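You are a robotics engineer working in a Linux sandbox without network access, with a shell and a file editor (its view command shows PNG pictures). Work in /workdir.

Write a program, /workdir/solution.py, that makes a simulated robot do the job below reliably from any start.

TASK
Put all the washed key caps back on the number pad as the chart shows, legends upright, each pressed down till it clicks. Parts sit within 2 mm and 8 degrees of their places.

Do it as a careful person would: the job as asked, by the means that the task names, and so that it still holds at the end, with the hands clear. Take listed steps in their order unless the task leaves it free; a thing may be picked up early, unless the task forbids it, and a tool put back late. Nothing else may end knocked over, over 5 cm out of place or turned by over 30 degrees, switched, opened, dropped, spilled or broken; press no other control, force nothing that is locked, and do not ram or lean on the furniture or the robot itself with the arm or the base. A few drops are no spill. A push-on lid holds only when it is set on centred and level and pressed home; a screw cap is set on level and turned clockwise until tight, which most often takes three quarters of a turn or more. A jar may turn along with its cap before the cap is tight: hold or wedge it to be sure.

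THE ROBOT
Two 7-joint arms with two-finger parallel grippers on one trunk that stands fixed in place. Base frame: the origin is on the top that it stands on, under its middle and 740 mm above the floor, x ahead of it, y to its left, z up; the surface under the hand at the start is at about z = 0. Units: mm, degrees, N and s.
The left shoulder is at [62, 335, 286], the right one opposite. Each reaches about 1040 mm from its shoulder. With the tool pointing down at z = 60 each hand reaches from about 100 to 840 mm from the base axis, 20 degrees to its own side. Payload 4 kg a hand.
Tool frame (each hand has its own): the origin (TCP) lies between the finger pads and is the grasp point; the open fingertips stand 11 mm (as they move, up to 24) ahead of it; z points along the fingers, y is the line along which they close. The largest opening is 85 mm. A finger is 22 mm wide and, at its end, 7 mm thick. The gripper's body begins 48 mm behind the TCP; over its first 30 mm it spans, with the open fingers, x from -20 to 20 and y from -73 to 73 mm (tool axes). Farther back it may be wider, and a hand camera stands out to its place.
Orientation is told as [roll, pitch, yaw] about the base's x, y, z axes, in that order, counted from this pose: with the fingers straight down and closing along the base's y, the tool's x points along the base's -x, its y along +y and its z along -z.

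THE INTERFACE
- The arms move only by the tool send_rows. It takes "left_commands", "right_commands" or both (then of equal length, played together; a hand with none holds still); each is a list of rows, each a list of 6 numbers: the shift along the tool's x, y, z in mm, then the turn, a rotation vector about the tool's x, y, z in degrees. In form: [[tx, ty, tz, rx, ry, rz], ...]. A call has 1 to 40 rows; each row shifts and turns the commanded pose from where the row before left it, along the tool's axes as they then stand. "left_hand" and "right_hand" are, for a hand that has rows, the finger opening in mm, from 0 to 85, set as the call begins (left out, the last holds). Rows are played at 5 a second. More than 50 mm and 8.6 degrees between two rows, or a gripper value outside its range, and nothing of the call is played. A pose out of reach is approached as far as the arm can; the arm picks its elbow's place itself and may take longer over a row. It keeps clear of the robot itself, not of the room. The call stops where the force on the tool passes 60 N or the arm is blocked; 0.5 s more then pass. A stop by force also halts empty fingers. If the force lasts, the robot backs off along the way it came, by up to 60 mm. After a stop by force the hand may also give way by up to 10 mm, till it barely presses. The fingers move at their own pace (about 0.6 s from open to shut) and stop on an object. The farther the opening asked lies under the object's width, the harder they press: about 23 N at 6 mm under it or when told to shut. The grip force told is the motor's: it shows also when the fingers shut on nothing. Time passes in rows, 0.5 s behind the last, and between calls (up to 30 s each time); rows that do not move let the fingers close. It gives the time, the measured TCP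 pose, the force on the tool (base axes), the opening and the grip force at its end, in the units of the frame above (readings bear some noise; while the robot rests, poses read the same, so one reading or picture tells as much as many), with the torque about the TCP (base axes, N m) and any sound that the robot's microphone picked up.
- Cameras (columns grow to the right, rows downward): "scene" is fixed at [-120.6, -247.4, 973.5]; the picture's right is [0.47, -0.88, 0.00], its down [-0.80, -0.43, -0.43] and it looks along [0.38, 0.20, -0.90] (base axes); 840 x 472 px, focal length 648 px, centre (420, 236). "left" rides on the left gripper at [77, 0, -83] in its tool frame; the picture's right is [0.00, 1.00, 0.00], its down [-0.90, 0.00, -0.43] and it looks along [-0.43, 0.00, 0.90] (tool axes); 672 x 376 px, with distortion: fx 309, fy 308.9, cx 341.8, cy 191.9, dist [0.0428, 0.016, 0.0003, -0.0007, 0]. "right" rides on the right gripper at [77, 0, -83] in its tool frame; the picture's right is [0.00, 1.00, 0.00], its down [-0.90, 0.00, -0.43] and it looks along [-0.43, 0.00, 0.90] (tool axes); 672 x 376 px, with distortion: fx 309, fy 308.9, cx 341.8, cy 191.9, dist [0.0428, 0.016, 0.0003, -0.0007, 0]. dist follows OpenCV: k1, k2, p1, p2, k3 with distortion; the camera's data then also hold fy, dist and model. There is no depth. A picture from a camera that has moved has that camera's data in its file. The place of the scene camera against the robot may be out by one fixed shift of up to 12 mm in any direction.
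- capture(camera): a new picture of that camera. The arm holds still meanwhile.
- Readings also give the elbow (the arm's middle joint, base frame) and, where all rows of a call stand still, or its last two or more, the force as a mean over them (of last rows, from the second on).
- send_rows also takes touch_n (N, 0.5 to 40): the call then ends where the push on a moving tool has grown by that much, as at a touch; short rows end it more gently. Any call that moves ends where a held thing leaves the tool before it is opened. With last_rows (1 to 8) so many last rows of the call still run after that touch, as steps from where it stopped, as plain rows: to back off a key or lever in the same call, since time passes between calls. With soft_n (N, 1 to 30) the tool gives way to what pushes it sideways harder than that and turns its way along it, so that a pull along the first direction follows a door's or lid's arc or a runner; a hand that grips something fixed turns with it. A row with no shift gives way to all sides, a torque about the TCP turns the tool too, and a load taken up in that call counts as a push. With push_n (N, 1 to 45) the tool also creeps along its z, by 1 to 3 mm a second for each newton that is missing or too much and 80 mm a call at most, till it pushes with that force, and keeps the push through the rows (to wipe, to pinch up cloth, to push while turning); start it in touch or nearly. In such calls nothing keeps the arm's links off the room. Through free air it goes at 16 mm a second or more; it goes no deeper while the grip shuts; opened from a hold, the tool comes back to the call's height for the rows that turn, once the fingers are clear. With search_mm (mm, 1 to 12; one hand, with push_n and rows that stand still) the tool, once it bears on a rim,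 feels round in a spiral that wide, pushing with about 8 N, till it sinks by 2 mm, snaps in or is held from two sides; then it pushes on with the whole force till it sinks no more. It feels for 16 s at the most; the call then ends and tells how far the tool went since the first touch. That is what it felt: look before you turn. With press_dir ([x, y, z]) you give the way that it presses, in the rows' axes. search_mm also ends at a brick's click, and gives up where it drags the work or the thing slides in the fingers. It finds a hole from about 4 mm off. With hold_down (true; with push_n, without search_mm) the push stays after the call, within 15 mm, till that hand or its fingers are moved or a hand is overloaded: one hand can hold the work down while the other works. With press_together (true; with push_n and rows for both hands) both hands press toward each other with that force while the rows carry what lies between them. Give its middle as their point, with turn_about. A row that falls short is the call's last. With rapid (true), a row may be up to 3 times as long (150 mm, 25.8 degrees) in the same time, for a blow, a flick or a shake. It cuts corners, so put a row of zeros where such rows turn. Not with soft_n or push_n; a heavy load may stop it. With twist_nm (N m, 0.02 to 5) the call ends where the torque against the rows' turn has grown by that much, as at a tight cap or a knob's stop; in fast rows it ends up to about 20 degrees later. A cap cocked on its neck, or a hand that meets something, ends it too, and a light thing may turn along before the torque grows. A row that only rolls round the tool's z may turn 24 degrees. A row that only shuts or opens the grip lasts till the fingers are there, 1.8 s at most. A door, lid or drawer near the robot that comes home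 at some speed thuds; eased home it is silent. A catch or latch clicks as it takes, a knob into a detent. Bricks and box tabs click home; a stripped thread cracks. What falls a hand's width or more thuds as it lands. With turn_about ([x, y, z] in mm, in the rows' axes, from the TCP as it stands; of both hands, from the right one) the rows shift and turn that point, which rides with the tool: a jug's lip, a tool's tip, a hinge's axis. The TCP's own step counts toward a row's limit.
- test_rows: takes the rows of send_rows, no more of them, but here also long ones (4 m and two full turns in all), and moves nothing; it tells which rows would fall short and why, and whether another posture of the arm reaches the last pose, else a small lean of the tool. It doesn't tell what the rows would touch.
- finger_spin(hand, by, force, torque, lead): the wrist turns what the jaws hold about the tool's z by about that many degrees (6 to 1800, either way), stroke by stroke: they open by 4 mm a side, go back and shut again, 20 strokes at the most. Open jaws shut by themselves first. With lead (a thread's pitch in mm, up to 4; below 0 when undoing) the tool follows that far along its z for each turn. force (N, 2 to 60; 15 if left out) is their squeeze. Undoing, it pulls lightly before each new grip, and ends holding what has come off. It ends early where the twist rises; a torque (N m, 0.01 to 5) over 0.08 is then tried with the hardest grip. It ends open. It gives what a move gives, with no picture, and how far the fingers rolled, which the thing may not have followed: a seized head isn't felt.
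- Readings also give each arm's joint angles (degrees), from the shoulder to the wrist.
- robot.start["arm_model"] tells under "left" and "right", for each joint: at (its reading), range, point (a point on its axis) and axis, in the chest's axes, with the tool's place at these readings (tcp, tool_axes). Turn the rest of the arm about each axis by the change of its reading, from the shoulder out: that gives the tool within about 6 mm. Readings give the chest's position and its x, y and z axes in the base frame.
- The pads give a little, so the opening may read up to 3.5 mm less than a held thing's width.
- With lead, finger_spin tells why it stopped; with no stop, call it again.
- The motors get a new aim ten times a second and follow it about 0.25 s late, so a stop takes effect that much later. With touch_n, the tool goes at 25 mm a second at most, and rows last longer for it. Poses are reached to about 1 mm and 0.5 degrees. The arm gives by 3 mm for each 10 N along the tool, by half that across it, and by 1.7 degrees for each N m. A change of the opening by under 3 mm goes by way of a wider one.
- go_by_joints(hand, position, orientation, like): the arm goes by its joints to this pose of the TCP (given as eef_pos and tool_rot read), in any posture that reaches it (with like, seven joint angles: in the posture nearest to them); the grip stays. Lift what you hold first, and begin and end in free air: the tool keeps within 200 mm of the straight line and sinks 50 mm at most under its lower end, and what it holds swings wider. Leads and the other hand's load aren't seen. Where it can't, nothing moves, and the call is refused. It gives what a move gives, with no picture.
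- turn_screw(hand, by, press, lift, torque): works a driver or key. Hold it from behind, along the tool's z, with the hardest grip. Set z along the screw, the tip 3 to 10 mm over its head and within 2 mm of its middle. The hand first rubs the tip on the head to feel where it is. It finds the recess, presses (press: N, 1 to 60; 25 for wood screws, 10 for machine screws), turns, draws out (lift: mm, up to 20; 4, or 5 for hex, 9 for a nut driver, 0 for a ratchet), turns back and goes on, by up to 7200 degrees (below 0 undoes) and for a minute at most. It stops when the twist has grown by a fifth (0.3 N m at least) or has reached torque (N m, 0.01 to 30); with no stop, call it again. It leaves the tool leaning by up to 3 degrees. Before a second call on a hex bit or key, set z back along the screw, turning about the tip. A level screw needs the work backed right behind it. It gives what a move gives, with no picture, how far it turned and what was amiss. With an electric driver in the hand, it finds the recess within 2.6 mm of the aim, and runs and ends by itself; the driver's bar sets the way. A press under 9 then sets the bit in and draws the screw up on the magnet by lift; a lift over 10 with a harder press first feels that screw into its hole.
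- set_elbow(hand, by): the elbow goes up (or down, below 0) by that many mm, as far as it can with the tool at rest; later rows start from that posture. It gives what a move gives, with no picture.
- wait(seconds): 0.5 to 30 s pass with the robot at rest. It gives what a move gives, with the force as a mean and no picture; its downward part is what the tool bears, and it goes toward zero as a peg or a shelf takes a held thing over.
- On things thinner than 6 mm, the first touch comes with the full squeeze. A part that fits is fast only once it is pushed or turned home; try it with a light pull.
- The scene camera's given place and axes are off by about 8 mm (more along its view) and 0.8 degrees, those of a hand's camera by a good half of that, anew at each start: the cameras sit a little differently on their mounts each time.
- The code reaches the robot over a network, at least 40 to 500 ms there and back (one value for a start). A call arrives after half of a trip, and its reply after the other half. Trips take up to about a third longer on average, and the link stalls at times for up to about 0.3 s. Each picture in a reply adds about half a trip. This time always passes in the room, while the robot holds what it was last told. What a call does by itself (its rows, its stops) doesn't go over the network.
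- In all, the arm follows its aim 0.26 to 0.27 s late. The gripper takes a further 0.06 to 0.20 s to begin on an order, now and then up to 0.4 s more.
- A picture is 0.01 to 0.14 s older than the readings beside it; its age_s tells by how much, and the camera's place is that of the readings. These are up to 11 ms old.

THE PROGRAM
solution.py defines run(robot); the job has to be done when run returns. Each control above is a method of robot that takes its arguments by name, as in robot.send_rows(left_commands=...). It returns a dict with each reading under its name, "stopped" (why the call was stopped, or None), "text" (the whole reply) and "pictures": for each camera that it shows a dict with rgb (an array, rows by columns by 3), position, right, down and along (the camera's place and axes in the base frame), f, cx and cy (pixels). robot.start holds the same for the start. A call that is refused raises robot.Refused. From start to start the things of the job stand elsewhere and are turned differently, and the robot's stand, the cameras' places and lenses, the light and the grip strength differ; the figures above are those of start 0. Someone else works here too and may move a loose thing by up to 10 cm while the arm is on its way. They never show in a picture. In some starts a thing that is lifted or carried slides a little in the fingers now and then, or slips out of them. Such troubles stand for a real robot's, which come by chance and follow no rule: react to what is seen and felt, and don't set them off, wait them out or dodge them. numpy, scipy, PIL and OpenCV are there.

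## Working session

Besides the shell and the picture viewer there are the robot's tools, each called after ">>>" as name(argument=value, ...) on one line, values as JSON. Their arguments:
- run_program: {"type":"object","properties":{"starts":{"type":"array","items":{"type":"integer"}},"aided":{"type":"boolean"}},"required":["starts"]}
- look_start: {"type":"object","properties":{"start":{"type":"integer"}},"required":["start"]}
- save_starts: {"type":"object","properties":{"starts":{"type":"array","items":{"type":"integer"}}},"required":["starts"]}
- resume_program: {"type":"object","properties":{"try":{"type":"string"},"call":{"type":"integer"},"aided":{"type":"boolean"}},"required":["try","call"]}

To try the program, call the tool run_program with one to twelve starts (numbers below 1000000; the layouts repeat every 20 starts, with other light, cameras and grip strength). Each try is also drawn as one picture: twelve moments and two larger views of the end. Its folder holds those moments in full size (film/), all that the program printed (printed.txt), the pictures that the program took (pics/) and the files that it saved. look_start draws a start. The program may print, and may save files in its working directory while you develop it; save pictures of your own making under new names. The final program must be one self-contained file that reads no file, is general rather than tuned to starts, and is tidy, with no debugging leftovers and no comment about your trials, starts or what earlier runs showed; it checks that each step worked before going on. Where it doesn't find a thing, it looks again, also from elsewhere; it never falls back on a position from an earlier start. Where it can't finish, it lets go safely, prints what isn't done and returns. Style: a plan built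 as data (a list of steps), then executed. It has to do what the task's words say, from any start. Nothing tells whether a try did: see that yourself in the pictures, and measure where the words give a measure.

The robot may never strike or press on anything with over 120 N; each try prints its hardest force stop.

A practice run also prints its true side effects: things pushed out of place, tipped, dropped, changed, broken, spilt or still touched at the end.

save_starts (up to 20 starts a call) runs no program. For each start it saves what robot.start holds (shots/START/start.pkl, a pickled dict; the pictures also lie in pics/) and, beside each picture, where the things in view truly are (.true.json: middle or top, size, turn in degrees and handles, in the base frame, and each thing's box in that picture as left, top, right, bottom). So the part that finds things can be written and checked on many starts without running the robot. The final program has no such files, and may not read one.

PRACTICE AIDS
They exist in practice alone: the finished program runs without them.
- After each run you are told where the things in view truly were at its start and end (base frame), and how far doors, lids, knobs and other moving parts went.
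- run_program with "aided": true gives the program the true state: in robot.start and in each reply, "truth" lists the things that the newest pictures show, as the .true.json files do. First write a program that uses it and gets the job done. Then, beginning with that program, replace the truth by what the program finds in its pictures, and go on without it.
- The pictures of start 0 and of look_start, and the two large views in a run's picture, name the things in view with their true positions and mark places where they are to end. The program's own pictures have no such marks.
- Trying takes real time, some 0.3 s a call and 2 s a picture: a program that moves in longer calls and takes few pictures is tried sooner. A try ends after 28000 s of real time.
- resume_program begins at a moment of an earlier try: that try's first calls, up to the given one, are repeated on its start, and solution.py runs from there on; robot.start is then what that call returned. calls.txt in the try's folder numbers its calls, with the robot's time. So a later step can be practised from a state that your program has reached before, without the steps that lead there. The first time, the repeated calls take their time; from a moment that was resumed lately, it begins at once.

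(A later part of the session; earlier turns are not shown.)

>>> run_program(starts=[308,328,348,319,339,301,305,310,311,313,316,317])

```text
start 308: the program ran to its end; ended at 1643 s after 630 calls; force stops 0; side effects: none; picture: runs/026_start308/film.png
truly, at the start (base frame, mm): lock key cap middle [350.0, 36.0, 9.0], turned 122.0 degrees; slash key cap middle [278.0, -496.0, 9.0], turned -102.0 degrees; star key cap middle [362.0, -356.0, 9.0], turned -158.0 degrees; back key cap middle [71.0, 72.0, 9.0], turned -17.0 degrees; seven key cap middle [182.0, -421.0, 9.0], turned 166.0 degrees; eight key cap middle [301.0, 109.0, 9.0], turned 67.0 degrees; nine key cap middle [90.0, -161.0, 9.0], turned -161.0 degrees; minus key cap middle [358.0, -177.0, 9.0], turned -17.0 degrees; four key cap middle [141.0, 75.0, 9.0], turned -8.0 degrees; five key cap middle [119.0, -106.0, 9.0], turned -169.0 degrees; six key cap middle [350.0, -100.0, 9.0], turned 93.0 degrees; plus key cap middle [133.0, -184.0, 9.0], turned -55.0 degrees; one key cap middle [374.0, -280.0, 9.0], turned -123.0 degrees; two key cap middle [63.0, -49.0, 9.0], turned 147.0 degrees; three key cap middle [295.0, -427.0, 9.0], turned -2.0 degrees; zero key cap middle [191.0, 108.0, 9.0], turned -62.0 degrees
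truly, at the end (base frame, mm): lock key cap middle [288.0, -133.0, 17.0], turned -90.0 degrees; slash key cap middle [288.0, -152.0, 17.0], turned -87.0 degrees; star key cap middle [288.0, -171.0, 17.0], turned -89.0 degrees; back key cap middle [288.0, -190.0, 17.0], turned -90.0 degrees; seven key cap middle [269.0, -133.0, 17.0], turned -89.0 degrees; eight key cap middle [269.0, -152.0, 17.0], turned -89.0 degrees; nine key cap middle [269.0, -171.0, 17.0], turned -90.0 degrees; minus key cap middle [269.0, -190.0, 17.0], turned -89.0 degrees; four key cap middle [250.0, -133.0, 17.0], turned -91.0 degrees; five key cap middle [250.0, -152.0, 17.0], turned -89.0 degrees; six key cap middle [250.0, -171.0, 17.0], turned -90.0 degrees; plus key cap middle [250.0, -190.0, 17.0], turned -90.0 degrees; one key cap middle [231.0, -133.0, 17.0], turned -90.0 degrees; two key cap middle [231.0, -152.0, 17.0], turned -89.0 degrees; three key cap middle [231.0, -171.0, 17.0], turned -89.0 degrees; enter key cap middle [222.0, -190.0, 17.0], turned -90.0 degrees
These seats don't look right: 2
These seats don't look right: 2
All caps are on the pad.

start 328: the program ran to its end; ended at 1632 s after 620 calls; force stops 0; side effects: none; picture: runs/026_start328/film.png
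truly, at the start (base frame, mm): lock key cap middle [350.0, 36.0, 9.0], turned 122.0 degrees; star key cap middle [363.0, -356.0, 9.0], turned -158.0 degrees; back key cap middle [71.0, 72.0, 9.0], turned -17.0 degrees; seven key cap middle [182.0, -421.0, 9.0], turned 166.0 degrees; eight key cap middle [301.0, 109.0, 9.0], turned 67.0 degrees; nine key cap middle [90.0, -161.0, 9.0], turned -161.0 degrees; minus key cap middle [358.0, -177.0, 9.0], turned -17.0 degrees; four key cap middle [141.0, 75.0, 9.0], turned -8.0 degrees; five key cap middle [119.0, -106.0, 9.0], turned -169.0 degrees; six key cap middle [350.0, -100.0, 9.0], turned 93.0 degrees; plus key cap middle [134.0, -184.0, 9.0], turned -55.0 degrees; one key cap middle [374.0, -280.0, 9.0], turned -123.0 degrees; two key cap middle [63.0, -49.0, 9.0], turned 147.0 degrees; three key cap middle [295.0, -427.0, 9.0], turned -2.0 degrees; enter key cap middle [130.0, -421.0, 9.0], turned 100.0 degrees; zero key cap middle [191.0, 108.0, 9.0], turned -62.0 degrees
truly, at the end (base frame, mm): lock key cap middle [289.0, -132.0, 17.0], turned -91.0 degrees; slash key cap middle [289.0, -151.0, 17.0], turned -88.0 degrees; star key cap middle [289.0, -170.0, 17.0], turned -91.0 degrees; back key cap middle [289.0, -189.0, 17.0], turned -91.0 degrees; seven key cap middle [270.0, -132.0, 17.0], turned -91.0 degrees; eight key cap middle [270.0, -151.0, 17.0], turned -91.0 degrees; nine key cap middle [270.0, -170.0, 17.0], turned -90.0 degrees; minus key cap middle [270.0, -189.0, 17.0], turned -91.0 degrees; four key cap middle [251.0, -131.0, 17.0], turned -91.0 degrees; five key cap middle [251.0, -151.0, 17.0], turned -91.0 degrees; six key cap middle [251.0, -170.0, 17.0], turned -90.0 degrees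; plus key cap middle [250.0, -189.0, 17.0], turned -90.0 degrees; one key cap middle [232.0, -131.0, 17.0], turned -91.0 degrees; two key cap middle [232.0, -150.0, 17.0], turned -91.0 degrees; three key cap middle [232.0, -169.0, 17.0], turned -91.0 degrees; enter key cap middle [222.0, -188.0, 17.0], turned -92.0 degrees
These seats don't look right: 2
All caps are on the pad.

start 348: the program ran to its end; ended at 3013 s after 1054 calls; force stops 0; side effects: none; picture: runs/026_start348/film.png
truly, at the start (base frame, mm): lock key cap middle [350.0, 36.0, 9.0], turned 122.0 degrees; slash key cap middle [278.0, -496.0, 9.0], turned -102.0 degrees; star key cap middle [362.0, -356.0, 9.0], turned -158.0 degrees; back key cap middle [71.0, 72.0, 9.0], turned -17.0 degrees; seven key cap middle [182.0, -421.0, 9.0], turned 166.0 degrees; eight key cap middle [301.0, 109.0, 9.0], turned 67.0 degrees; nine key cap middle [90.0, -161.0, 9.0], turned -161.0 degrees; minus key cap middle [358.0, -177.0, 9.0], turned -17.0 degrees; four key cap middle [141.0, 75.0, 9.0], turned -8.0 degrees; five key cap middle [119.0, -106.0, 9.0], turned -169.0 degrees; six key cap middle [350.0, -100.0, 9.0], turned 93.0 degrees; plus key cap middle [133.0, -184.0, 9.0], turned -55.0 degrees; one key cap middle [374.0, -280.0, 9.0], turned -123.0 degrees; two key cap middle [63.0, -49.0, 9.0], turned 147.0 degrees; three key cap middle [295.0, -427.0, 9.0], turned -2.0 degrees; zero key cap middle [191.0, 108.0, 9.0], turned -62.0 degrees
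truly, at the end (base frame, mm): lock key cap middle [292.0, -133.0, 17.0], turned -90.0 degrees; slash key cap middle [292.0, -152.0, 17.0], turned -90.0 degrees; star key cap middle [292.0, -171.0, 17.0], turned -91.0 degrees; back key cap middle [292.0, -190.0, 17.0], turned -90.0 degrees; seven key cap middle [273.0, -133.0, 17.0], turned -90.0 degrees; eight key cap middle [273.0, -152.0, 17.0], turned -91.0 degrees; nine key cap middle [273.0, -171.0, 17.0], turned -91.0 degrees; minus key cap middle [273.0, -190.0, 17.0], turned -90.0 degrees; four key cap middle [254.0, -133.0, 17.0], turned -90.0 degrees; five key cap middle [254.0, -152.0, 17.0], turned -91.0 degrees; six key cap middle [254.0, -171.0, 17.0], turned -91.0 degrees; plus key cap middle [254.0, -190.0, 17.0], turned -91.0 degrees; one key cap middle [235.0, -133.0, 17.0], turned -91.0 degrees; two key cap middle [235.0, -152.0, 17.0], turned -90.0 degrees; three key cap middle [235.0, -171.0, 17.0], turned -90.0 degrees; enter key cap middle [225.0, -190.0, 17.0], turned -91.0 degrees
Trouble in the step pick: the cap isn't where it was.
Trouble in the step insert: the left arm stopped on its way (stopped (left hand): the held thing left the tool; the commanded pose is now the measured one).
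Trouble in the step pick: the cap slipped out of the fingers.
Trying another view: the left arm stopped on its way (stopped (left hand): the held thing left the tool; the commanded pose is now the measured one).
All caps are on the pad.

start 319: the program ran to its end; ended at 1654 s after 630 calls; force stops 0; side effects: none; picture: runs/026_start319/film.png
truly, at the start (base frame, mm): lock key cap middle [410.0, -296.0, 9.0], turned 94.0 degrees; slash key cap middle [185.0, 4.0, 9.0], turned -23.0 degrees; star key cap middle [401.0, -142.0, 9.0], turned 167.0 degrees; back key cap middle [416.0, 94.0, 9.0], turned 58.0 degrees; seven key cap middle [273.0, -450.0, 9.0], turned -175.0 degrees; eight key cap middle [211.0, -137.0, 9.0], turned 172.0 degrees; nine key cap middle [417.0, -198.0, 9.0], turned -12.0 degrees; minus key cap middle [159.0, 103.0, 9.0], turned 149.0 degrees; four key cap middle [310.0, 116.0, 9.0], turned -97.0 degrees; five key cap middle [390.0, -280.0, 9.0], turned 107.0 degrees; six key cap middle [392.0, -35.0, 9.0], turned 109.0 degrees; plus key cap middle [301.0, -222.0, 9.0], turned 17.0 degrees; one key cap middle [316.0, -454.0, 9.0], turned -138.0 degrees; two key cap middle [356.0, 112.0, 9.0], turned 140.0 degrees; enter key cap middle [145.0, -275.0, 9.0], turned -172.0 degrees; zero key cap middle [115.0, -200.0, 9.0], turned -13.0 degrees
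truly, at the end (base frame, mm): lock key cap middle [338.0, -132.0, 17.0], turned -90.0 degrees; slash key cap middle [338.0, -151.0, 17.0], turned -90.0 degrees; star key cap middle [338.0, -170.0, 17.0], turned -91.0 degrees; back key cap middle [338.0, -189.0, 17.0], turned -90.0 degrees; seven key cap middle [319.0, -132.0, 17.0], turned -90.0 degrees; eight key cap middle [319.0, -151.0, 17.0], turned -90.0 degrees; nine key cap middle [319.0, -170.0, 17.0], turned -90.0 degrees; minus key cap middle [319.0, -189.0, 17.0], turned -90.0 degrees; four key cap middle [300.0, -132.0, 17.0], turned -90.0 degrees; five key cap middle [300.0, -151.0, 17.0], turned -91.0 degrees; six key cap middle [300.0, -170.0, 17.0], turned -90.0 degrees; plus key cap middle [300.0, -189.0, 17.0], turned -90.0 degrees; one key cap middle [281.0, -131.0, 17.0], turned -90.0 degrees; two key cap middle [281.0, -151.0, 17.0], turned -90.0 degrees; three key cap middle [281.0, -170.0, 17.0], turned -91.0 degrees; enter key cap middle [271.0, -189.0, 17.0], turned -91.0 degrees
Trouble in the step pick: the fingers didn't close on the cap.
Trouble in the step insert: the right arm stopped on its way (stopped (right hand): the held thing left the tool; the commanded pose is now the measured one).
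These seats don't look right: 5, 6
All caps are on the pad.

start 339: the program ran to its end; ended at 1863 s after 635 calls; force stops 0; side effects: none; picture: runs/026_start339/film.png
truly, at the start (base frame, mm): lock key cap middle [410.0, -296.0, 9.0], turned 94.0 degrees; slash key cap middle [185.0, 4.0, 9.0], turned -23.0 degrees; star key cap middle [401.0, -142.0, 9.0], turned 167.0 degrees; back key cap middle [416.0, 94.0, 9.0], turned 58.0 degrees; seven key cap middle [273.0, -450.0, 9.0], turned -175.0 degrees; eight key cap middle [211.0, -137.0, 9.0], turned 172.0 degrees; nine key cap middle [418.0, -198.0, 9.0], turned -12.0 degrees; minus key cap middle [159.0, 103.0, 9.0], turned 149.0 degrees; four key cap middle [310.0, 116.0, 9.0], turned -97.0 degrees; five key cap middle [390.0, -280.0, 9.0], turned 107.0 degrees; six key cap middle [392.0, -35.0, 9.0], turned 109.0 degrees; plus key cap middle [301.0, -222.0, 9.0], turned 17.0 degrees; one key cap middle [316.0, -454.0, 9.0], turned -138.0 degrees; two key cap middle [355.0, 112.0, 9.0], turned 140.0 degrees; three key cap middle [128.0, -410.0, 9.0], turned 56.0 degrees; enter key cap middle [146.0, -275.0, 9.0], turned -172.0 degrees
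truly, at the end (base frame, mm): lock key cap middle [338.0, -131.0, 17.0], turned -89.0 degrees; slash key cap middle [339.0, -150.0, 17.0], turned -89.0 degrees; star key cap middle [339.0, -169.0, 17.0], turned -89.0 degrees; back key cap middle [339.0, -188.0, 17.0], turned -89.0 degrees; seven key cap middle [319.0, -131.0, 17.0], turned -89.0 degrees; eight key cap middle [319.0, -150.0, 17.0], turned -89.0 degrees; nine key cap middle [320.0, -169.0, 17.0], turned -90.0 degrees; minus key cap middle [320.0, -188.0, 17.0], turned -89.0 degrees; four key cap middle [300.0, -132.0, 17.0], turned -90.0 degrees; five key cap middle [300.0, -151.0, 17.0], turned -89.0 degrees; six key cap middle [301.0, -170.0, 17.0], turned -89.0 degrees; plus key cap middle [301.0, -189.0, 17.0], turned -89.0 degrees; one key cap middle [281.0, -132.0, 17.0], turned -89.0 degrees; two key cap middle [281.0, -151.0, 17.0], turned -89.0 degrees; three key cap middle [282.0, -170.0, 17.0], turned -89.0 degrees; enter key cap middle [273.0, -189.0, 17.0], turned -88.0 degrees
Trouble in the step insert: the cap slipped out of the fingers.
Trying another view: the left arm stopped on its way (stopped in row 1 (left hand): the held thing left the tool; the commanded pose is now the measured one).
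These seats don't look right: 1, 4
All caps are on the pad.

start 301: the program ran to its end; ended at 1310 s after 521 calls; force stops 0; side effects: none; picture: runs/026_start301/film.png
truly, at the start (base frame, mm): lock key cap middle [182.0, -16.0, 9.0], turned -29.0 degrees; slash key cap middle [143.0, -63.0, 9.0], turned 51.0 degrees; star key cap middle [207.0, -61.0, 9.0], turned -169.0 degrees; back key cap middle [388.0, 247.0, 9.0], turned -11.0 degrees; seven key cap middle [129.0, 43.0, 9.0], turned 167.0 degrees; eight key cap middle [406.0, 189.0, 9.0], turned 53.0 degrees; nine key cap middle [188.0, 151.0, 9.0], turned 122.0 degrees; minus key cap middle [325.0, 275.0, 9.0], turned 92.0 degrees; four key cap middle [197.0, 43.0, 9.0], turned 88.0 degrees; five key cap middle [393.0, -195.0, 9.0], turned -99.0 degrees; six key cap middle [393.0, 47.0, 9.0], turned -59.0 degrees; plus key cap middle [337.0, -297.0, 9.0], turned -71.0 degrees; one key cap middle [287.0, -294.0, 9.0], turned -45.0 degrees; two key cap middle [402.0, -68.0, 9.0], turned -39.0 degrees; three key cap middle [404.0, -268.0, 9.0], turned -120.0 degrees; enter key cap middle [156.0, -126.0, 9.0], turned 119.0 degrees
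truly, at the end (base frame, mm): lock key cap middle [339.0, 19.0, 17.0], turned -91.0 degrees; slash key cap middle [339.0, 0.0, 17.0], turned -90.0 degrees; star key cap middle [339.0, -19.0, 17.0], turned -89.0 degrees; back key cap middle [339.0, -38.0, 17.0], turned -93.0 degrees; seven key cap middle [320.0, 19.0, 17.0], turned -90.0 degrees; eight key cap middle [320.0, 0.0, 17.0], turned -90.0 degrees; nine key cap middle [320.0, -19.0, 17.0], turned -91.0 degrees; minus key cap middle [320.0, -38.0, 17.0], turned -90.0 degrees; four key cap middle [301.0, 19.0, 17.0], turned -90.0 degrees; five key cap middle [301.0, 0.0, 17.0], turned -91.0 degrees; six key cap middle [301.0, -19.0, 17.0], turned -90.0 degrees; plus key cap middle [301.0, -38.0, 17.0], turned -90.0 degrees; one key cap middle [282.0, 19.0, 17.0], turned -91.0 degrees; two key cap middle [282.0, 0.0, 17.0], turned -90.0 degrees; three key cap middle [282.0, -19.0, 17.0], turned -90.0 degrees; enter key cap middle [272.0, -38.0, 17.0], turned -90.0 degrees
All caps are on the pad.

start 305: the program ran to its end; ended at 2909 s after 1061 calls; force stops 0; side effects: none; picture: runs/026_start305/film.png
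truly, at the start (base frame, mm): slash key cap middle [204.0, -402.0, 9.0], turned 107.0 degrees; star key cap middle [305.0, -179.0, 9.0], turned 140.0 degrees; back key cap middle [420.0, 52.0, 9.0], turned -34.0 degrees; seven key cap middle [418.0, 0.0, 9.0], turned -152.0 degrees; eight key cap middle [173.0, -242.0, 9.0], turned -123.0 degrees; nine key cap middle [116.0, -152.0, 9.0], turned -116.0 degrees; minus key cap middle [184.0, -198.0, 9.0], turned -171.0 degrees; four key cap middle [199.0, -62.0, 9.0], turned -176.0 degrees; five key cap middle [410.0, -386.0, 9.0], turned 137.0 degrees; six key cap middle [140.0, -12.0, 9.0], turned -172.0 degrees; plus key cap middle [254.0, -396.0, 9.0], turned -45.0 degrees; one key cap middle [251.0, -179.0, 9.0], turned 178.0 degrees; two key cap middle [165.0, 102.0, 9.0], turned 167.0 degrees; three key cap middle [393.0, -126.0, 9.0], turned 91.0 degrees; enter key cap middle [159.0, -299.0, 9.0], turned -42.0 degrees; zero key cap middle [198.0, -132.0, 9.0], turned 75.0 degrees
truly, at the end (base frame, mm): lock key cap middle [340.0, -83.0, 17.0], turned -90.0 degrees; slash key cap middle [341.0, -102.0, 17.0], turned -89.0 degrees; star key cap middle [341.0, -121.0, 17.0], turned -90.0 degrees; back key cap middle [341.0, -140.0, 17.0], turned -89.0 degrees; seven key cap middle [321.0, -83.0, 17.0], turned -90.0 degrees; eight key cap middle [321.0, -102.0, 17.0], turned -90.0 degrees; nine key cap middle [322.0, -121.0, 17.0], turned -90.0 degrees; minus key cap middle [322.0, -140.0, 17.0], turned -90.0 degrees; four key cap middle [302.0, -83.0, 17.0], turned -90.0 degrees; five key cap middle [302.0, -102.0, 17.0], turned -90.0 degrees; six key cap middle [303.0, -121.0, 17.0], turned -90.0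 degrees; plus key cap middle [303.0, -140.0, 17.0], turned -90.0 degrees; one key cap middle [283.0, -83.0, 17.0], turned -90.0 degrees; two key cap middle [283.0, -102.0, 17.0], turned -90.0 degrees; three key cap middle [283.0, -121.0, 17.0], turned -90.0 degrees; enter key cap middle [274.0, -140.0, 17.0], turned -90.0 degrees
Trouble in the step pick: the left arm stopped on its way (stopped in row 2 (left hand): the held thing left the tool; the commanded pose is now the measured one).
Trouble in the step insert: the right arm stopped on its way (stopped (right hand): the held thing left the tool; the commanded pose is now the measured one).
Trouble in the step insert: the right arm stopped on its way (stopped (right hand): the held thing left the tool; the commanded pose is now the measured one).
Trouble in the step pick: the cap slipped out of the fingers.
Trying another view: the right arm stopped on its way (stopped (right hand): the held thing left the tool; the commanded pose is now the measured one).
Trouble in the step insert: the right arm stopped on its way (stopped (right hand): the held thing left the tool; the commanded pose is now the measured one).
All caps are on the pad.

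start 310: the program ran to its end; ended at 11048 s after 3671 calls; force stops 2, the hardest at 74 N; side effects: none; picture: runs/026_start310/film.png
truly, at the start (base frame, mm): lock key cap middle [193.0, 157.0, 9.0], turned 67.0 degrees; star key cap middle [211.0, -103.0, 9.0], turned 146.0 degrees; back key cap middle [341.0, 215.0, 9.0], turned 70.0 degrees; seven key cap middle [388.0, -347.0, 9.0], turned -104.0 degrees; eight key cap middle [242.0, 211.0, 9.0], turned 30.0 degrees; nine key cap middle [182.0, 30.0, 9.0], turned -77.0 degrees; minus key cap middle [409.0, 97.0, 9.0], turned -40.0 degrees; four key cap middle [161.0, -59.0, 9.0], turned -147.0 degrees; five key cap middle [168.0, -213.0, 9.0], turned 170.0 degrees; six key cap middle [493.0, 172.0, 9.0], turned -171.0 degrees; plus key cap middle [411.0, -175.0, 9.0], turned 171.0 degrees; one key cap middle [314.0, -331.0, 9.0], turned -80.0 degrees; two key cap middle [269.0, -4.0, 9.0], turned 80.0 degrees; three key cap middle [404.0, -298.0, 9.0], turned 86.0 degrees; zero key cap middle [150.0, 133.0, 9.0], turned 92.0 degrees; point key cap middle [397.0, -11.0, 9.0], turned -86.0 degrees
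truly, at the end (base frame, mm): lock key cap middle [417.0, -5.0, 17.0], turned -76.0 degrees; slash key cap middle [422.0, -24.0, 17.0], turned -77.0 degrees; star key cap middle [426.0, -42.0, 17.0], turned -77.0 degrees; back key cap middle [430.0, -61.0, 17.0], turned -77.0 degrees; seven key cap middle [399.0, -10.0, 17.0], turned -76.0 degrees; eight key cap middle [403.0, -28.0, 17.0], turned -77.0 degrees; nine key cap middle [407.0, -47.0, 17.0], turned -77.0 degrees; minus key cap middle [412.0, -65.0, 17.0], turned -76.0 degrees; four key cap middle [380.0, -14.0, 17.0], turned -77.0 degrees; five key cap middle [385.0, -33.0, 17.0], turned -77.0 degrees; six key cap middle [389.0, -51.0, 17.0], turned -76.0 degrees; plus key cap middle [393.0, -70.0, 17.0], turned -76.0 degrees; one key cap middle [362.0, -19.0, 17.0], turned -77.0 degrees; two key cap middle [366.0, -37.0, 17.0], turned -77.0 degrees; three key cap middle [360.0, -59.0, 25.0], turned 28.0 degrees; enter key cap middle [366.0, -77.0, 17.0], turned -76.0 degrees
ng another view: the right arm finds no free way.
Trying another view: the right arm finds no free way.
Trying another view: the right arm finds no free way.
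Trying another view: the right arm finds no free way.
Trying another view: the right arm finds no free way.
Trouble in the step examine: no camera gets a view.
Trying another view: the right arm stopped on its way (stopped (right hand): the arm was blocked (hand on something outside); the commanded pose is now the measured one).
Trying another view: the right arm stopped on its way (stopped (right hand): the force on the tool passed its limit at 68 N (the readings are from after the stop); the commanded pose is now the measured one).
Trying another view: the right arm stopped on its way (stopped (right hand): the force on the tool passed its limit at 74 N (the readings are from after the stop); the commanded pose is now the measured one).
Trouble in the step examine: no camera gets a view.
Trouble in the step examine: no camera gets a view.
Trouble in the step examine: no camera gets a view.
Trouble in the step examine: no camera gets a view.
Trouble in the step examine: no camera gets a view.
Trouble in the step insert: something lies over the seat.
Trouble in the step lay: the cap slipped out of the fingers.
These seats don't look right: 3, Del
These seats don't look right: 3, Del
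These seats don't look right: 3, Del
These seats don't look right: 3, Del
Trouble in the step examine: no camera gets a view.
These seats don't look right: 3, Del
These seats don't look right: 3, Del
Trouble in the step insert: something lies over the seat.
These seats don't look right: 3, Del
These seats don't look right: 3, Del
Trouble in the step insert: something lies over the seat.
These seats don't look right: 3, Del
These seats don't look right: 3, Del
Trouble in the step insert: something lies over the seat.
Trouble in the step lay: the cap slipped out of the fingers.
These seats don't look right: 3, Del
These seats don't look right: 3, Del
These seats don't look right: 3, Del
These seats don't look right: 3, Del
Trouble in the step examine: no camera gets a view.
Trouble in the step examine: no camera gets a view.
Trouble in the step examine: no camera gets a view.
Trouble in the step examine: no camera gets a view.
Trouble in the step examine: no camera gets a view.
Trouble in the step examine: no camera gets a view.
These seats don't look right: 3, Del
These seats don't look right: 3, Del
Not on the pad: 3, Del

start 311: the program ran to its end; ended at 3041 s after 1040 calls; force stops 0; side effects: none; picture: runs/026_start311/film.png
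truly, at the start (base frame, mm): lock key cap middle [426.0, 234.0, 9.0], turned -90.0 degrees; slash key cap middle [394.0, -299.0, 9.0], turned 111.0 degrees; star key cap middle [403.0, 53.0, 9.0], turned 179.0 degrees; back key cap middle [393.0, 108.0, 9.0], turned -159.0 degrees; seven key cap middle [72.0, -186.0, 9.0], turned 149.0 degrees; eight key cap middle [163.0, 230.0, 9.0], turned 91.0 degrees; minus key cap middle [210.0, -49.0, 9.0], turned -31.0 degrees; four key cap middle [168.0, -59.0, 9.0], turned -148.0 degrees; five key cap middle [196.0, 24.0, 9.0], turned 0.0 degrees; six key cap middle [160.0, 180.0, 9.0], turned -82.0 degrees; plus key cap middle [418.0, -258.0, 9.0], turned 57.0 degrees; one key cap middle [297.0, -80.0, 9.0], turned -16.0 degrees; two key cap middle [320.0, 268.0, 9.0], turned -54.0 degrees; three key cap middle [253.0, -300.0, 9.0], turned 126.0 degrees; enter key cap middle [401.0, -47.0, 9.0], turned 60.0 degrees; zero key cap middle [399.0, 10.0, 9.0], turned -3.0 degrees
truly, at the end (base frame, mm): lock key cap middle [340.0, 18.0, 17.0], turned -91.0 degrees; slash key cap middle [340.0, -1.0, 17.0], turned -90.0 degrees; star key cap middle [340.0, -20.0, 17.0], turned -91.0 degrees; back key cap middle [340.0, -39.0, 17.0], turned -91.0 degrees; seven key cap middle [321.0, 18.0, 17.0], turned -90.0 degrees; eight key cap middle [321.0, -1.0, 17.0], turned -90.0 degrees; nine key cap middle [321.0, -20.0, 17.0], turned -90.0 degrees; minus key cap middle [321.0, -39.0, 17.0], turned -90.0 degrees; four key cap middle [302.0, 18.0, 17.0], turned -90.0 degrees; five key cap middle [302.0, -1.0, 17.0], turned -91.0 degrees; six key cap middle [302.0, -20.0, 17.0], turned -92.0 degrees; plus key cap middle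 [302.0, -39.0, 17.0], turned -91.0 degrees; one key cap middle [283.0, 19.0, 17.0], turned -90.0 degrees; two key cap middle [283.0, 0.0, 17.0], turned -90.0 degrees; three key cap middle [283.0, -19.0, 17.0], turned -91.0 degrees; enter key cap middle [273.0, -38.0, 17.0], turned -90.0 degrees
Trouble in the step lay: the cap slipped out of the fingers.
Trouble in the step insert: the right arm stopped on its way (stopped (right hand): the held thing left the tool; the commanded pose is now the measured one).
Trouble in the step insert: the right arm stopped on its way (stopped (right hand): the held thing left the tool; the commanded pose is now the measured one).
Trouble in the step insert: the right arm stopped on its way (stopped (right hand): the held thing left the tool; the commanded pose is now the measured one).
Trouble in the step insert: the right arm stopped on its way (stopped (right hand): the held thing left the tool; the commanded pose is now the measured one).
Trying another view: the left arm finds no free way.
Trouble in the step pick: the left arm finds no free way.
Trying another view: the left arm finds no free way.
All caps are on the pad.

start 313: the program ran to its end; ended at 1756 s after 644 calls; force stops 0; side effects: none; picture: runs/026_start313/film.png
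truly, at the start (base frame, mm): lock key cap middle [99.0, 104.0, 9.0], turned -2.0 degrees; slash key cap middle [212.0, -82.0, 9.0], turned -113.0 degrees; star key cap middle [321.0, -333.0, 9.0], turned 25.0 degrees; back key cap middle [199.0, 205.0, 9.0], turned -15.0 degrees; seven key cap middle [395.0, -61.0, 9.0], turned -22.0 degrees; eight key cap middle [110.0, 170.0, 9.0], turned 62.0 degrees; nine key cap middle [163.0, -154.0, 9.0], turned -30.0 degrees; minus key cap middle [157.0, 20.0, 9.0], turned -171.0 degrees; four key cap middle [155.0, -24.0, 9.0], turned -49.0 degrees; five key cap middle [329.0, -82.0, 9.0], turned 21.0 degrees; six key cap middle [142.0, 228.0, 9.0], turned -23.0 degrees; plus key cap middle [400.0, -11.0, 9.0], turned -2.0 degrees; one key cap middle [347.0, -274.0, 9.0], turned 140.0 degrees; two key cap middle [394.0, 157.0, 9.0], turned 126.0 degrees; three key cap middle [110.0, 14.0, 9.0], turned 100.0 degrees; enter key cap middle [82.0, -125.0, 9.0], turned -30.0 degrees
truly, at the end (base frame, mm): lock key cap middle [339.0, 19.0, 17.0], turned -89.0 degrees; slash key cap middle [339.0, 0.0, 17.0], turned -89.0 degrees; star key cap middle [340.0, -19.0, 17.0], turned -89.0 degrees; back key cap middle [340.0, -38.0, 17.0], turned -89.0 degrees; seven key cap middle [320.0, 19.0, 17.0], turned -89.0 degrees; eight key cap middle [320.0, 0.0, 17.0], turned -89.0 degrees; nine key cap middle [321.0, -19.0, 17.0], turned -89.0 degrees; minus key cap middle [321.0, -38.0, 17.0], turned -89.0 degrees; four key cap middle [301.0, 19.0, 17.0], turned -90.0 degrees; five key cap middle [301.0, 0.0, 17.0], turned -90.0 degrees; six key cap middle [302.0, -19.0, 17.0], turned -88.0 degrees; plus key cap middle [302.0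, -38.0, 17.0], turned -89.0 degrees; one key cap middle [282.0, 18.0, 17.0], turned -90.0 degrees; two key cap middle [282.0, -1.0, 17.0], turned -89.0 degrees; three key cap middle [283.0, -20.0, 17.0], turned -89.0 degrees; enter key cap middle [273.0, -39.0, 17.0], turned -89.0 degrees
Trouble in the step pick: the fingers didn't close on the cap.
Trouble in the step insert: the cap sits badly in the fingers.
All caps are on the pad.

start 316: the program ran to its end; ended at 1485 s after 556 calls; force stops 0; side effects: none; picture: runs/026_start316/film.png
truly, at the start (base frame, mm): lock key cap middle [396.0, 21.0, 9.0], turned 163.0 degrees; slash key cap middle [271.0, -288.0, 9.0], turned 62.0 degrees; star key cap middle [383.0, -308.0, 9.0], turned -80.0 degrees; back key cap middle [307.0, 270.0, 9.0], turned -154.0 degrees; seven key cap middle [429.0, -155.0, 9.0], turned -5.0 degrees; eight key cap middle [187.0, -44.0, 9.0], turned -38.0 degrees; nine key cap middle [415.0, -64.0, 9.0], turned 24.0 degrees; minus key cap middle [450.0, 180.0, 9.0], turned 165.0 degrees; four key cap middle [182.0, 200.0, 9.0], turned -20.0 degrees; five key cap middle [377.0, -349.0, 9.0], turned 6.0 degrees; six key cap middle [170.0, 260.0, 9.0], turned 27.0 degrees; plus key cap middle [113.0, 14.0, 9.0], turned 23.0 degrees; one key cap middle [200.0, -87.0, 9.0], turned -3.0 degrees; two key cap middle [417.0, 100.0, 9.0], turned -99.0 degrees; three key cap middle [135.0, -65.0, 9.0], turned 13.0 degrees; enter key cap middle [217.0, -178.0, 10.0], turned -104.0 degrees
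truly, at the end (base frame, mm): lock key cap middle [341.0, 21.0, 17.0], turned -92.0 degrees; slash key cap middle [340.0, 2.0, 17.0], turned -91.0 degrees; star key cap middle [339.0, -17.0, 17.0], turned -91.0 degrees; back key cap middle [339.0, -37.0, 17.0], turned -91.0 degrees; seven key cap middle [322.0, 21.0, 17.0], turned -91.0 degrees; eight key cap middle [321.0, 2.0, 17.0], turned -92.0 degrees; nine key cap middle [320.0, -17.0, 17.0], turned -91.0 degrees; minus key cap middle [320.0, -36.0, 17.0], turned -91.0 degrees; four key cap middle [302.0, 22.0, 17.0], turned -91.0 degrees; five key cap middle [302.0, 3.0, 17.0], turned -91.0 degrees; six key cap middle [301.0, -16.0, 17.0], turned -91.0 degrees; plus key cap middle [301.0, -35.0, 17.0], turned -91.0 degrees; one key cap middle [283.0, 22.0, 17.0], turned -91.0 degrees; two key cap middle [283.0, 3.0, 17.0], turned -92.0 degrees; three key cap middle [282.0, -16.0, 17.0], turned -92.0 degrees; enter key cap middle [272.0, -35.0, 17.0], turned -92.0 degrees
All caps are on the pad.

start 317: the program ran to its end; ended at 1627 s after 630 calls; force stops 0; side effects: none; picture: runs/026_start317/film.png
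truly, at the start (base frame, mm): lock key cap middle [114.0, 28.0, 9.0], turned 154.0 degrees; slash key cap middle [217.0, -139.0, 9.0], turned -53.0 degrees; star key cap middle [283.0, -412.0, 9.0], turned -150.0 degrees; back key cap middle [433.0, 63.0, 9.0], turned -140.0 degrees; seven key cap middle [417.0, -139.0, 9.0], turned -11.0 degrees; eight key cap middle [147.0, -59.0, 9.0], turned -60.0 degrees; nine key cap middle [150.0, -394.0, 9.0], turned 117.0 degrees; minus key cap middle [147.0, -102.0, 9.0], turned -134.0 degrees; four key cap middle [143.0, 114.0, 9.0], turned 7.0 degrees; five key cap middle [397.0, -90.0, 9.0], turned -64.0 degrees; six key cap middle [170.0, 24.0, 9.0], turned -8.0 degrees; plus key cap middle [225.0, -430.0, 9.0], turned -176.0 degrees; one key cap middle [187.0, -64.0, 9.0], turned -153.0 degrees; two key cap middle [433.0, 137.0, 9.0], turned 43.0 degrees; three key cap middle [372.0, -306.0, 14.0], turned 137.0 degrees; enter key cap middle [93.0, -237.0, 9.0], turned 131.0 degrees
truly, at the end (base frame, mm): lock key cap middle [340.0, -82.0, 17.0], turned -89.0 degrees; slash key cap middle [340.0, -101.0, 17.0], turned -89.0 degrees; star key cap middle [340.0, -120.0, 17.0], turned -87.0 degrees; back key cap middle [340.0, -139.0, 17.0], turned -89.0 degrees; seven key cap middle [321.0, -82.0, 17.0], turned -89.0 degrees; eight key cap middle [321.0, -101.0, 17.0], turned -89.0 degrees; nine key cap middle [321.0, -120.0, 17.0], turned -89.0 degrees; minus key cap middle [321.0, -140.0, 17.0], turned -89.0 degrees; four key cap middle [302.0, -83.0, 17.0], turned -89.0 degrees; five key cap middle [302.0, -102.0, 17.0], turned -90.0 degrees; six key cap middle [302.0, -121.0, 17.0], turned -89.0 degrees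; plus key cap middle [302.0, -140.0, 17.0], turned -89.0 degrees; one key cap middle [283.0, -83.0, 17.0], turned -89.0 degrees; two key cap middle [283.0, -102.0, 17.0], turned -88.0 degrees; three key cap middle [283.0, -121.0, 17.0], turned -91.0 degrees; enter key cap middle [274.0, -140.0, 17.0], turned -89.0 degrees
All caps are on the pad.
```

```bash
cd /workdir; cat ev.sh; ./ev.sh runs/026_start310 | cut -c1-220 | head -230
```

```text
#!/bin/bash
for r in "$@"; do echo; echo == $r; grep -E 'PRINT|REFUSED|identify|grip |survey |cal |Traceback|Error|STEP (go_on|set_down|put_back|reach_seat)' $r/log.txt | cut -c1-150 | awk '/is on\./{printf "%s%s ", $1,$3; next} /identify/{ if ($4!="None") next; if ($(NF-5)<0.5) {printf "x"; next}} /straight/{next} /SLANT/{printf "(slant %s) ",$6; next} / cal /{next} /go_on/{next} {print}' ; done

== runs/026_start310
[386] STEP survey #54
[495]  survey 2 18 [(342, 220, 1.0), (238, 214, 1.0), (500, 170, 1.0), (190, 154, 1.0), (144, 148, 1.0), (148, 120, 1.0), (408, 100, 0.96), (182, 30, 
[550]Back (slant 22) [627]8 (slant 10) [776]6 [813] PRINT Trouble in the step insert: the right arm stopped on its way (stopped (right hand): the held thing left the tool; the commanded pose is no
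x[881]0 (slant 22) [956]- [996]9 [1022]  identify 4 None square [269.5  -4.2   8.8] tilt 96.8 m 0.26 sh 0.57 st 0.54 sc 7.5 4.6s
(slant 22) (slant 30) [1117]2 (slant 37) [1202]Num [1233]Enter [1267]4 [1299]* [1334]+ [1369]5 (slant 38) [1451]/ [1477] PRINT Trouble in the step insert: the right arm stopped on its way (stopped (right hand): the held 
[1484] PRINT These seats don't look right: 3, Del
xx[1526] PRINT These seats don't look right: 3, Del
xxx[1599]1 [1617] PRINT Trouble in the step insert: the right arm stopped on its way (stopped (right hand): the held thing left the tool; the commanded pose is n
[1624] PRINT These seats don't look right: 3, Del
xx[1665] PRINT These seats don't look right: 3, Del
xxxx[1718] PRINT These seats don't look right: 3, Del
xx[1753] PRINT These seats don't look right: 3, Del
xx[1785] STEP survey #726
[1838]  survey 2 19 [(416, -8, 1.0), (412, -26, 1.0), (422, -416, 1.0), (54, -462, 0.75), (136, -460, 0.75), (168, -500, 0.75), (332, 272, 0.62), (118
(slant 23) [1895] PRINT Trouble in the step insert: something lies over the seat.
[1911] PRINT These seats don't look right: Del
x[1938] PRINT These seats don't look right: 3, Del
xx[2000] PRINT Trouble in the step insert: something lies over the seat.
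[2015] PRINT These seats don't look right: 3, Del
xx[2057] PRINT These seats don't look right: Del
x[2087] PRINT Trouble in the step insert: the left arm stopped on its way (stopped (left hand): the held thing left the tool; the commanded pose is now
[2094] PRINT These seats don't look right: 3, Del
xx[2131] PRINT These seats don't look right: 3, Del
xxx[2197]7 xxxxxxxxxxxxxxxxxxxxx[2474] PRINT These seats don't look right: 3, Del
xx[2508] PRINT These seats don't look right: 3, Del
xx[2539] STEP survey #1163
[2597]  survey 2 16 [(200, -44, 1.0), (378, 166, 1.0), (194, 256, 0.5), (128, -498, 0.5), (226, -532, 0.58), (282, -474, 1.0), (-30, -486, 0.54), (360
(slant 37) [2620]   REFUSED go_by_joints it found no way there; nothing moved
[2656] PRINT Trouble in the step insert: something lies over the seat.
[2672] PRINT These seats don't look right: 3, Del
xx[2716] PRINT These seats don't look right: 3, Del
xx[2766] PRINT Trouble in the step insert: something lies over the seat.
[2780] PRINT These seats don't look right: 3, Del
xx[2816] PRINT These seats don't look right: 3, Del
xx[2867] PRINT Trouble in the step insert: something lies over the seat.
[2882] PRINT These seats don't look right: 3, Del
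xx[2922] PRINT These seats don't look right: 3, Del
xx[2971] PRINT Trouble in the step insert: something lies over the seat.
[2985] PRINT These seats don't look right: 3, Del
xx[3026] PRINT These seats don't look right: 3, Del
xxxxxxxxxxxxxxxxxxxxxxxxxxxx[3435] PRINT Trouble in the step insert: something lies over the seat.
[3449] PRINT These seats don't look right: 3, Del
xx[3488] PRINT These seats don't look right: 3, Del
xx[3527] PRINT These seats don't look right: 3, Del
xx[3562] PRINT These seats don't look right: 3, Del
xx[3594] STEP survey #1770
[3663]  survey 2 16 [(270, -208, 1.0), (318, 498, 0.5), (408, 548, 0.5), (152, 518, 0.5), (490, -270, 0.54), (600, -292, 0.58), (318, 274, 0.67), (170
[3682] PRINT Trouble in the step insert: something lies over the seat.
[3695] PRINT These seats don't look right: 3, Del
xx[3730] PRINT These seats don't look right: 3, Del
xx[3774] PRINT Trouble in the step insert: something lies over the seat.
[3785] PRINT These seats don't look right: 3, Del
xx[3818] PRINT These seats don't look right: 3, Del
xx[3869] PRINT Trouble in the step insert: something lies over the seat.
[3884] PRINT These seats don't look right: 3, Del
xx[3918] PRINT These seats don't look right: 3, Del
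xx[3961] PRINT Trouble in the step insert: something lies over the seat.
[3975] PRINT These seats don't look right: 3, Del
xx[4008] PRINT These seats don't look right: 3, Del
xx[4054] PRINT Trouble in the step insert: something lies over the seat.
[4067] PRINT These seats don't look right: 3, Del
xx[4102] PRINT These seats don't look right: 3, Del
xxxxxxx[4208] PRINT Trying another view: the right arm finds no free way.
[4210] PRINT Trying another view: the right arm finds no free way.
[4212] PRINT Trying another view: the right arm finds no free way.
[4214] PRINT Trying another view: the right arm finds no free way.
[4217] PRINT Trying another view: the right arm finds no free way.
[4219] PRINT Trying another view: the right arm finds no free way.
[4221] PRINT Trying another view: the right arm finds no free way.
[4223] PRINT Trying another view: the right arm finds no free way.
[4223] PRINT Trouble in the step examine: no camera gets a view.
[4225] PRINT Trying another view: the right arm finds no free way.
[4227] PRINT Trying another view: the right arm finds no free way.
[4229] PRINT Trying another view: the right arm finds no free way.
[4231] PRINT Trying another view: the right arm finds no free way.
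[4233] PRINT Trying another view: the right arm finds no free way.
[4235] PRINT Trying another view: the right arm finds no free way.
[4237] PRINT Trying another view: the right arm finds no free way.
[4239] PRINT Trying another view: the right arm finds no free way.
[4239] PRINT Trouble in the step examine: no camera gets a view.
[4242] PRINT Trying another view: the right arm finds no free way.
[4244] PRINT Trying another view: the right arm finds no free way.
[4246] PRINT Trying another view: the right arm finds no free way.
[4248] PRINT Trying another view: the right arm finds no free way.
[4250] PRINT Trying another view: the right arm finds no free way.
[4253] PRINT Trying another view: the right arm finds no free way.
[4255] PRINT Trying another view: the right arm finds no free way.
[4257] PRINT Trying another view: the right arm finds no free way.
[4257] PRINT Trouble in the step examine: no camera gets a view.
[4259] PRINT Trying another view: the right arm finds no free way.
[4261] PRINT Trying another view: the right arm finds no free way.
[4263] PRINT Trying another view: the right arm finds no free way.
[4266] PRINT Trying another view: the right arm finds no free way.
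[4268] PRINT Trying another view: the right arm finds no free way.
[4270] PRINT Trying another view: the right arm finds no free way.
[4272] PRINT Trying another view: the right arm finds no free way.
[4274] PRINT Trying another view: the right arm finds no free way.
[4274] PRINT Trouble in the step examine: no camera gets a view.
[4276] PRINT Trying another view: the right arm finds no free way.
[4278] PRINT Trying another view: the right arm finds no free way.
[4280] PRINT Trying another view: the right arm finds no free way.
[4282] PRINT Trying another view: the right arm finds no free way.
[4284] PRINT Trying another view: the right arm finds no free way.
[4286] PRINT Trying another view: the right arm finds no free way.
[4288] PRINT Trying another view: the right arm finds no free way.
[4291] PRINT Trying another view: the right arm finds no free way.
[4291] PRINT Trouble in the step examine: no camera gets a view.
xxx[4333] PRINT Trying another view: the right arm stopped on its way (stopped (right hand): the arm was blocked (hand on something outside); the command
[4338] PRINT Trying another view: the right arm stopped on its way (stopped (right hand): the force on the tool passed its limit at 68 N (the readings
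[4344] PRINT Trying another view: the right arm stopped on its way (stopped (right hand): the force on the tool passed its limit at 74 N (the readings
xxxxxxxxxxx[4467] PRINT Trouble in the step examine: no camera gets a view.
[4467] PRINT Trouble in the step examine: no camera gets a view.
[4467] PRINT Trouble in the step examine: no camera gets a view.
[4467] PRINT Trouble in the step examine: no camera gets a view.
[4467] PRINT Trouble in the step examine: no camera gets a view.
xxxxxxxxxxxxxxxxxxxxxxxxxxxxxxxxxxxxxxxxxx[5083] PRINT Trouble in the step insert: something lies over the seat.
[5085] PRINT Trouble in the step lay: the cap slipped out of the fingers.
[5098] PRINT These seats don't look right: 3, Del
xx[5157] PRINT These seats don't look right: 3, Del
xx[5215] PRINT These seats don't look right: 3, Del
xx[5259] PRINT These seats don't look right: 3, Del
xxx[5319] PRINT Trouble in the step examine: no camera gets a view.
[5327] PRINT These seats don't look right: 3, Del
xx[5373] PRINT These seats don't look right: 3, Del
xx[5413] STEP survey #2742
[5492]  survey 2 20 [(170, 416, 0.92), (284, 110, 1.0), (222, -488, 1.0), (570, 140, 0.5), (550, 138, 0.5), (518, 134, 0.5), (308, -512, 0.62), (346, 
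x[5527]  identify 4 None square [286.8 101.7  22. ] tilt 180.0 m 0.00 sh 0.79 st 0.51 sc 22.9 2.5s
(slant 38) (slant 44) [5578]   REFUSED go_by_joints it found no way there; nothing moved
[5615] PRINT Trouble in the step insert: something lies over the seat.
[5631] PRINT These seats don't look right: 3, Del
xx[5678] PRINT These seats don't look right: 3, Del
xx[5752] PRINT Trouble in the step insert: something lies over the seat.
[5769] PRINT These seats don't look right: 3, Del
[5776]  identify 2 None square [369.3 -55.1  21.1] tilt 52.7 m 0.16 sh 0.50 st 0.05 sc -1.3 0.9s
x[5801] PRINT These seats don't look right: 3, Del
xx[5856] PRINT Trouble in the step insert: something lies over the seat.
[5857] PRINT Trouble in the step lay: the cap slipped out of the fingers.
[5867] PRINT These seats don't look right: 3, Del
xx[5909] PRINT These seats don't look right: 3, Del
xx[5954] PRINT These seats don't look right: 3, Del
xx[5997] PRINT These seats don't look right: 3, Del
xxxxxxxxxxxxxxxxxxxxxxxxxxxxxxx[6479] PRINT Trouble in the step examine: no camera gets a view.
[6479] PRINT Trouble in the step examine: no camera gets a view.
[6479] PRINT Trouble in the step examine: no camera gets a view.
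[6479] PRINT Trouble in the step examine: no camera gets a view.
[6479] PRINT Trouble in the step examine: no camera gets a view.
xxxxxxxxxxxxxxxxxxxxxx[6873]  identify 4 None square [  44.9 -474.4    9. ] tilt 180.0 m 0.00 sh 0.50 st 0.15 sc 8.7 3.2s
xxxxxxxxxxxxxxxxxxxxxxxx[7223] PRINT Trouble in the step examine: no camera gets a view.
[7230] PRINT These seats don't look right: 3, Del
xx[7268] PRINT These seats don't look right: 3, Del
xx[7303] STEP set_down #3667
[7306] PRINT Not on the pad: 3, Del
```

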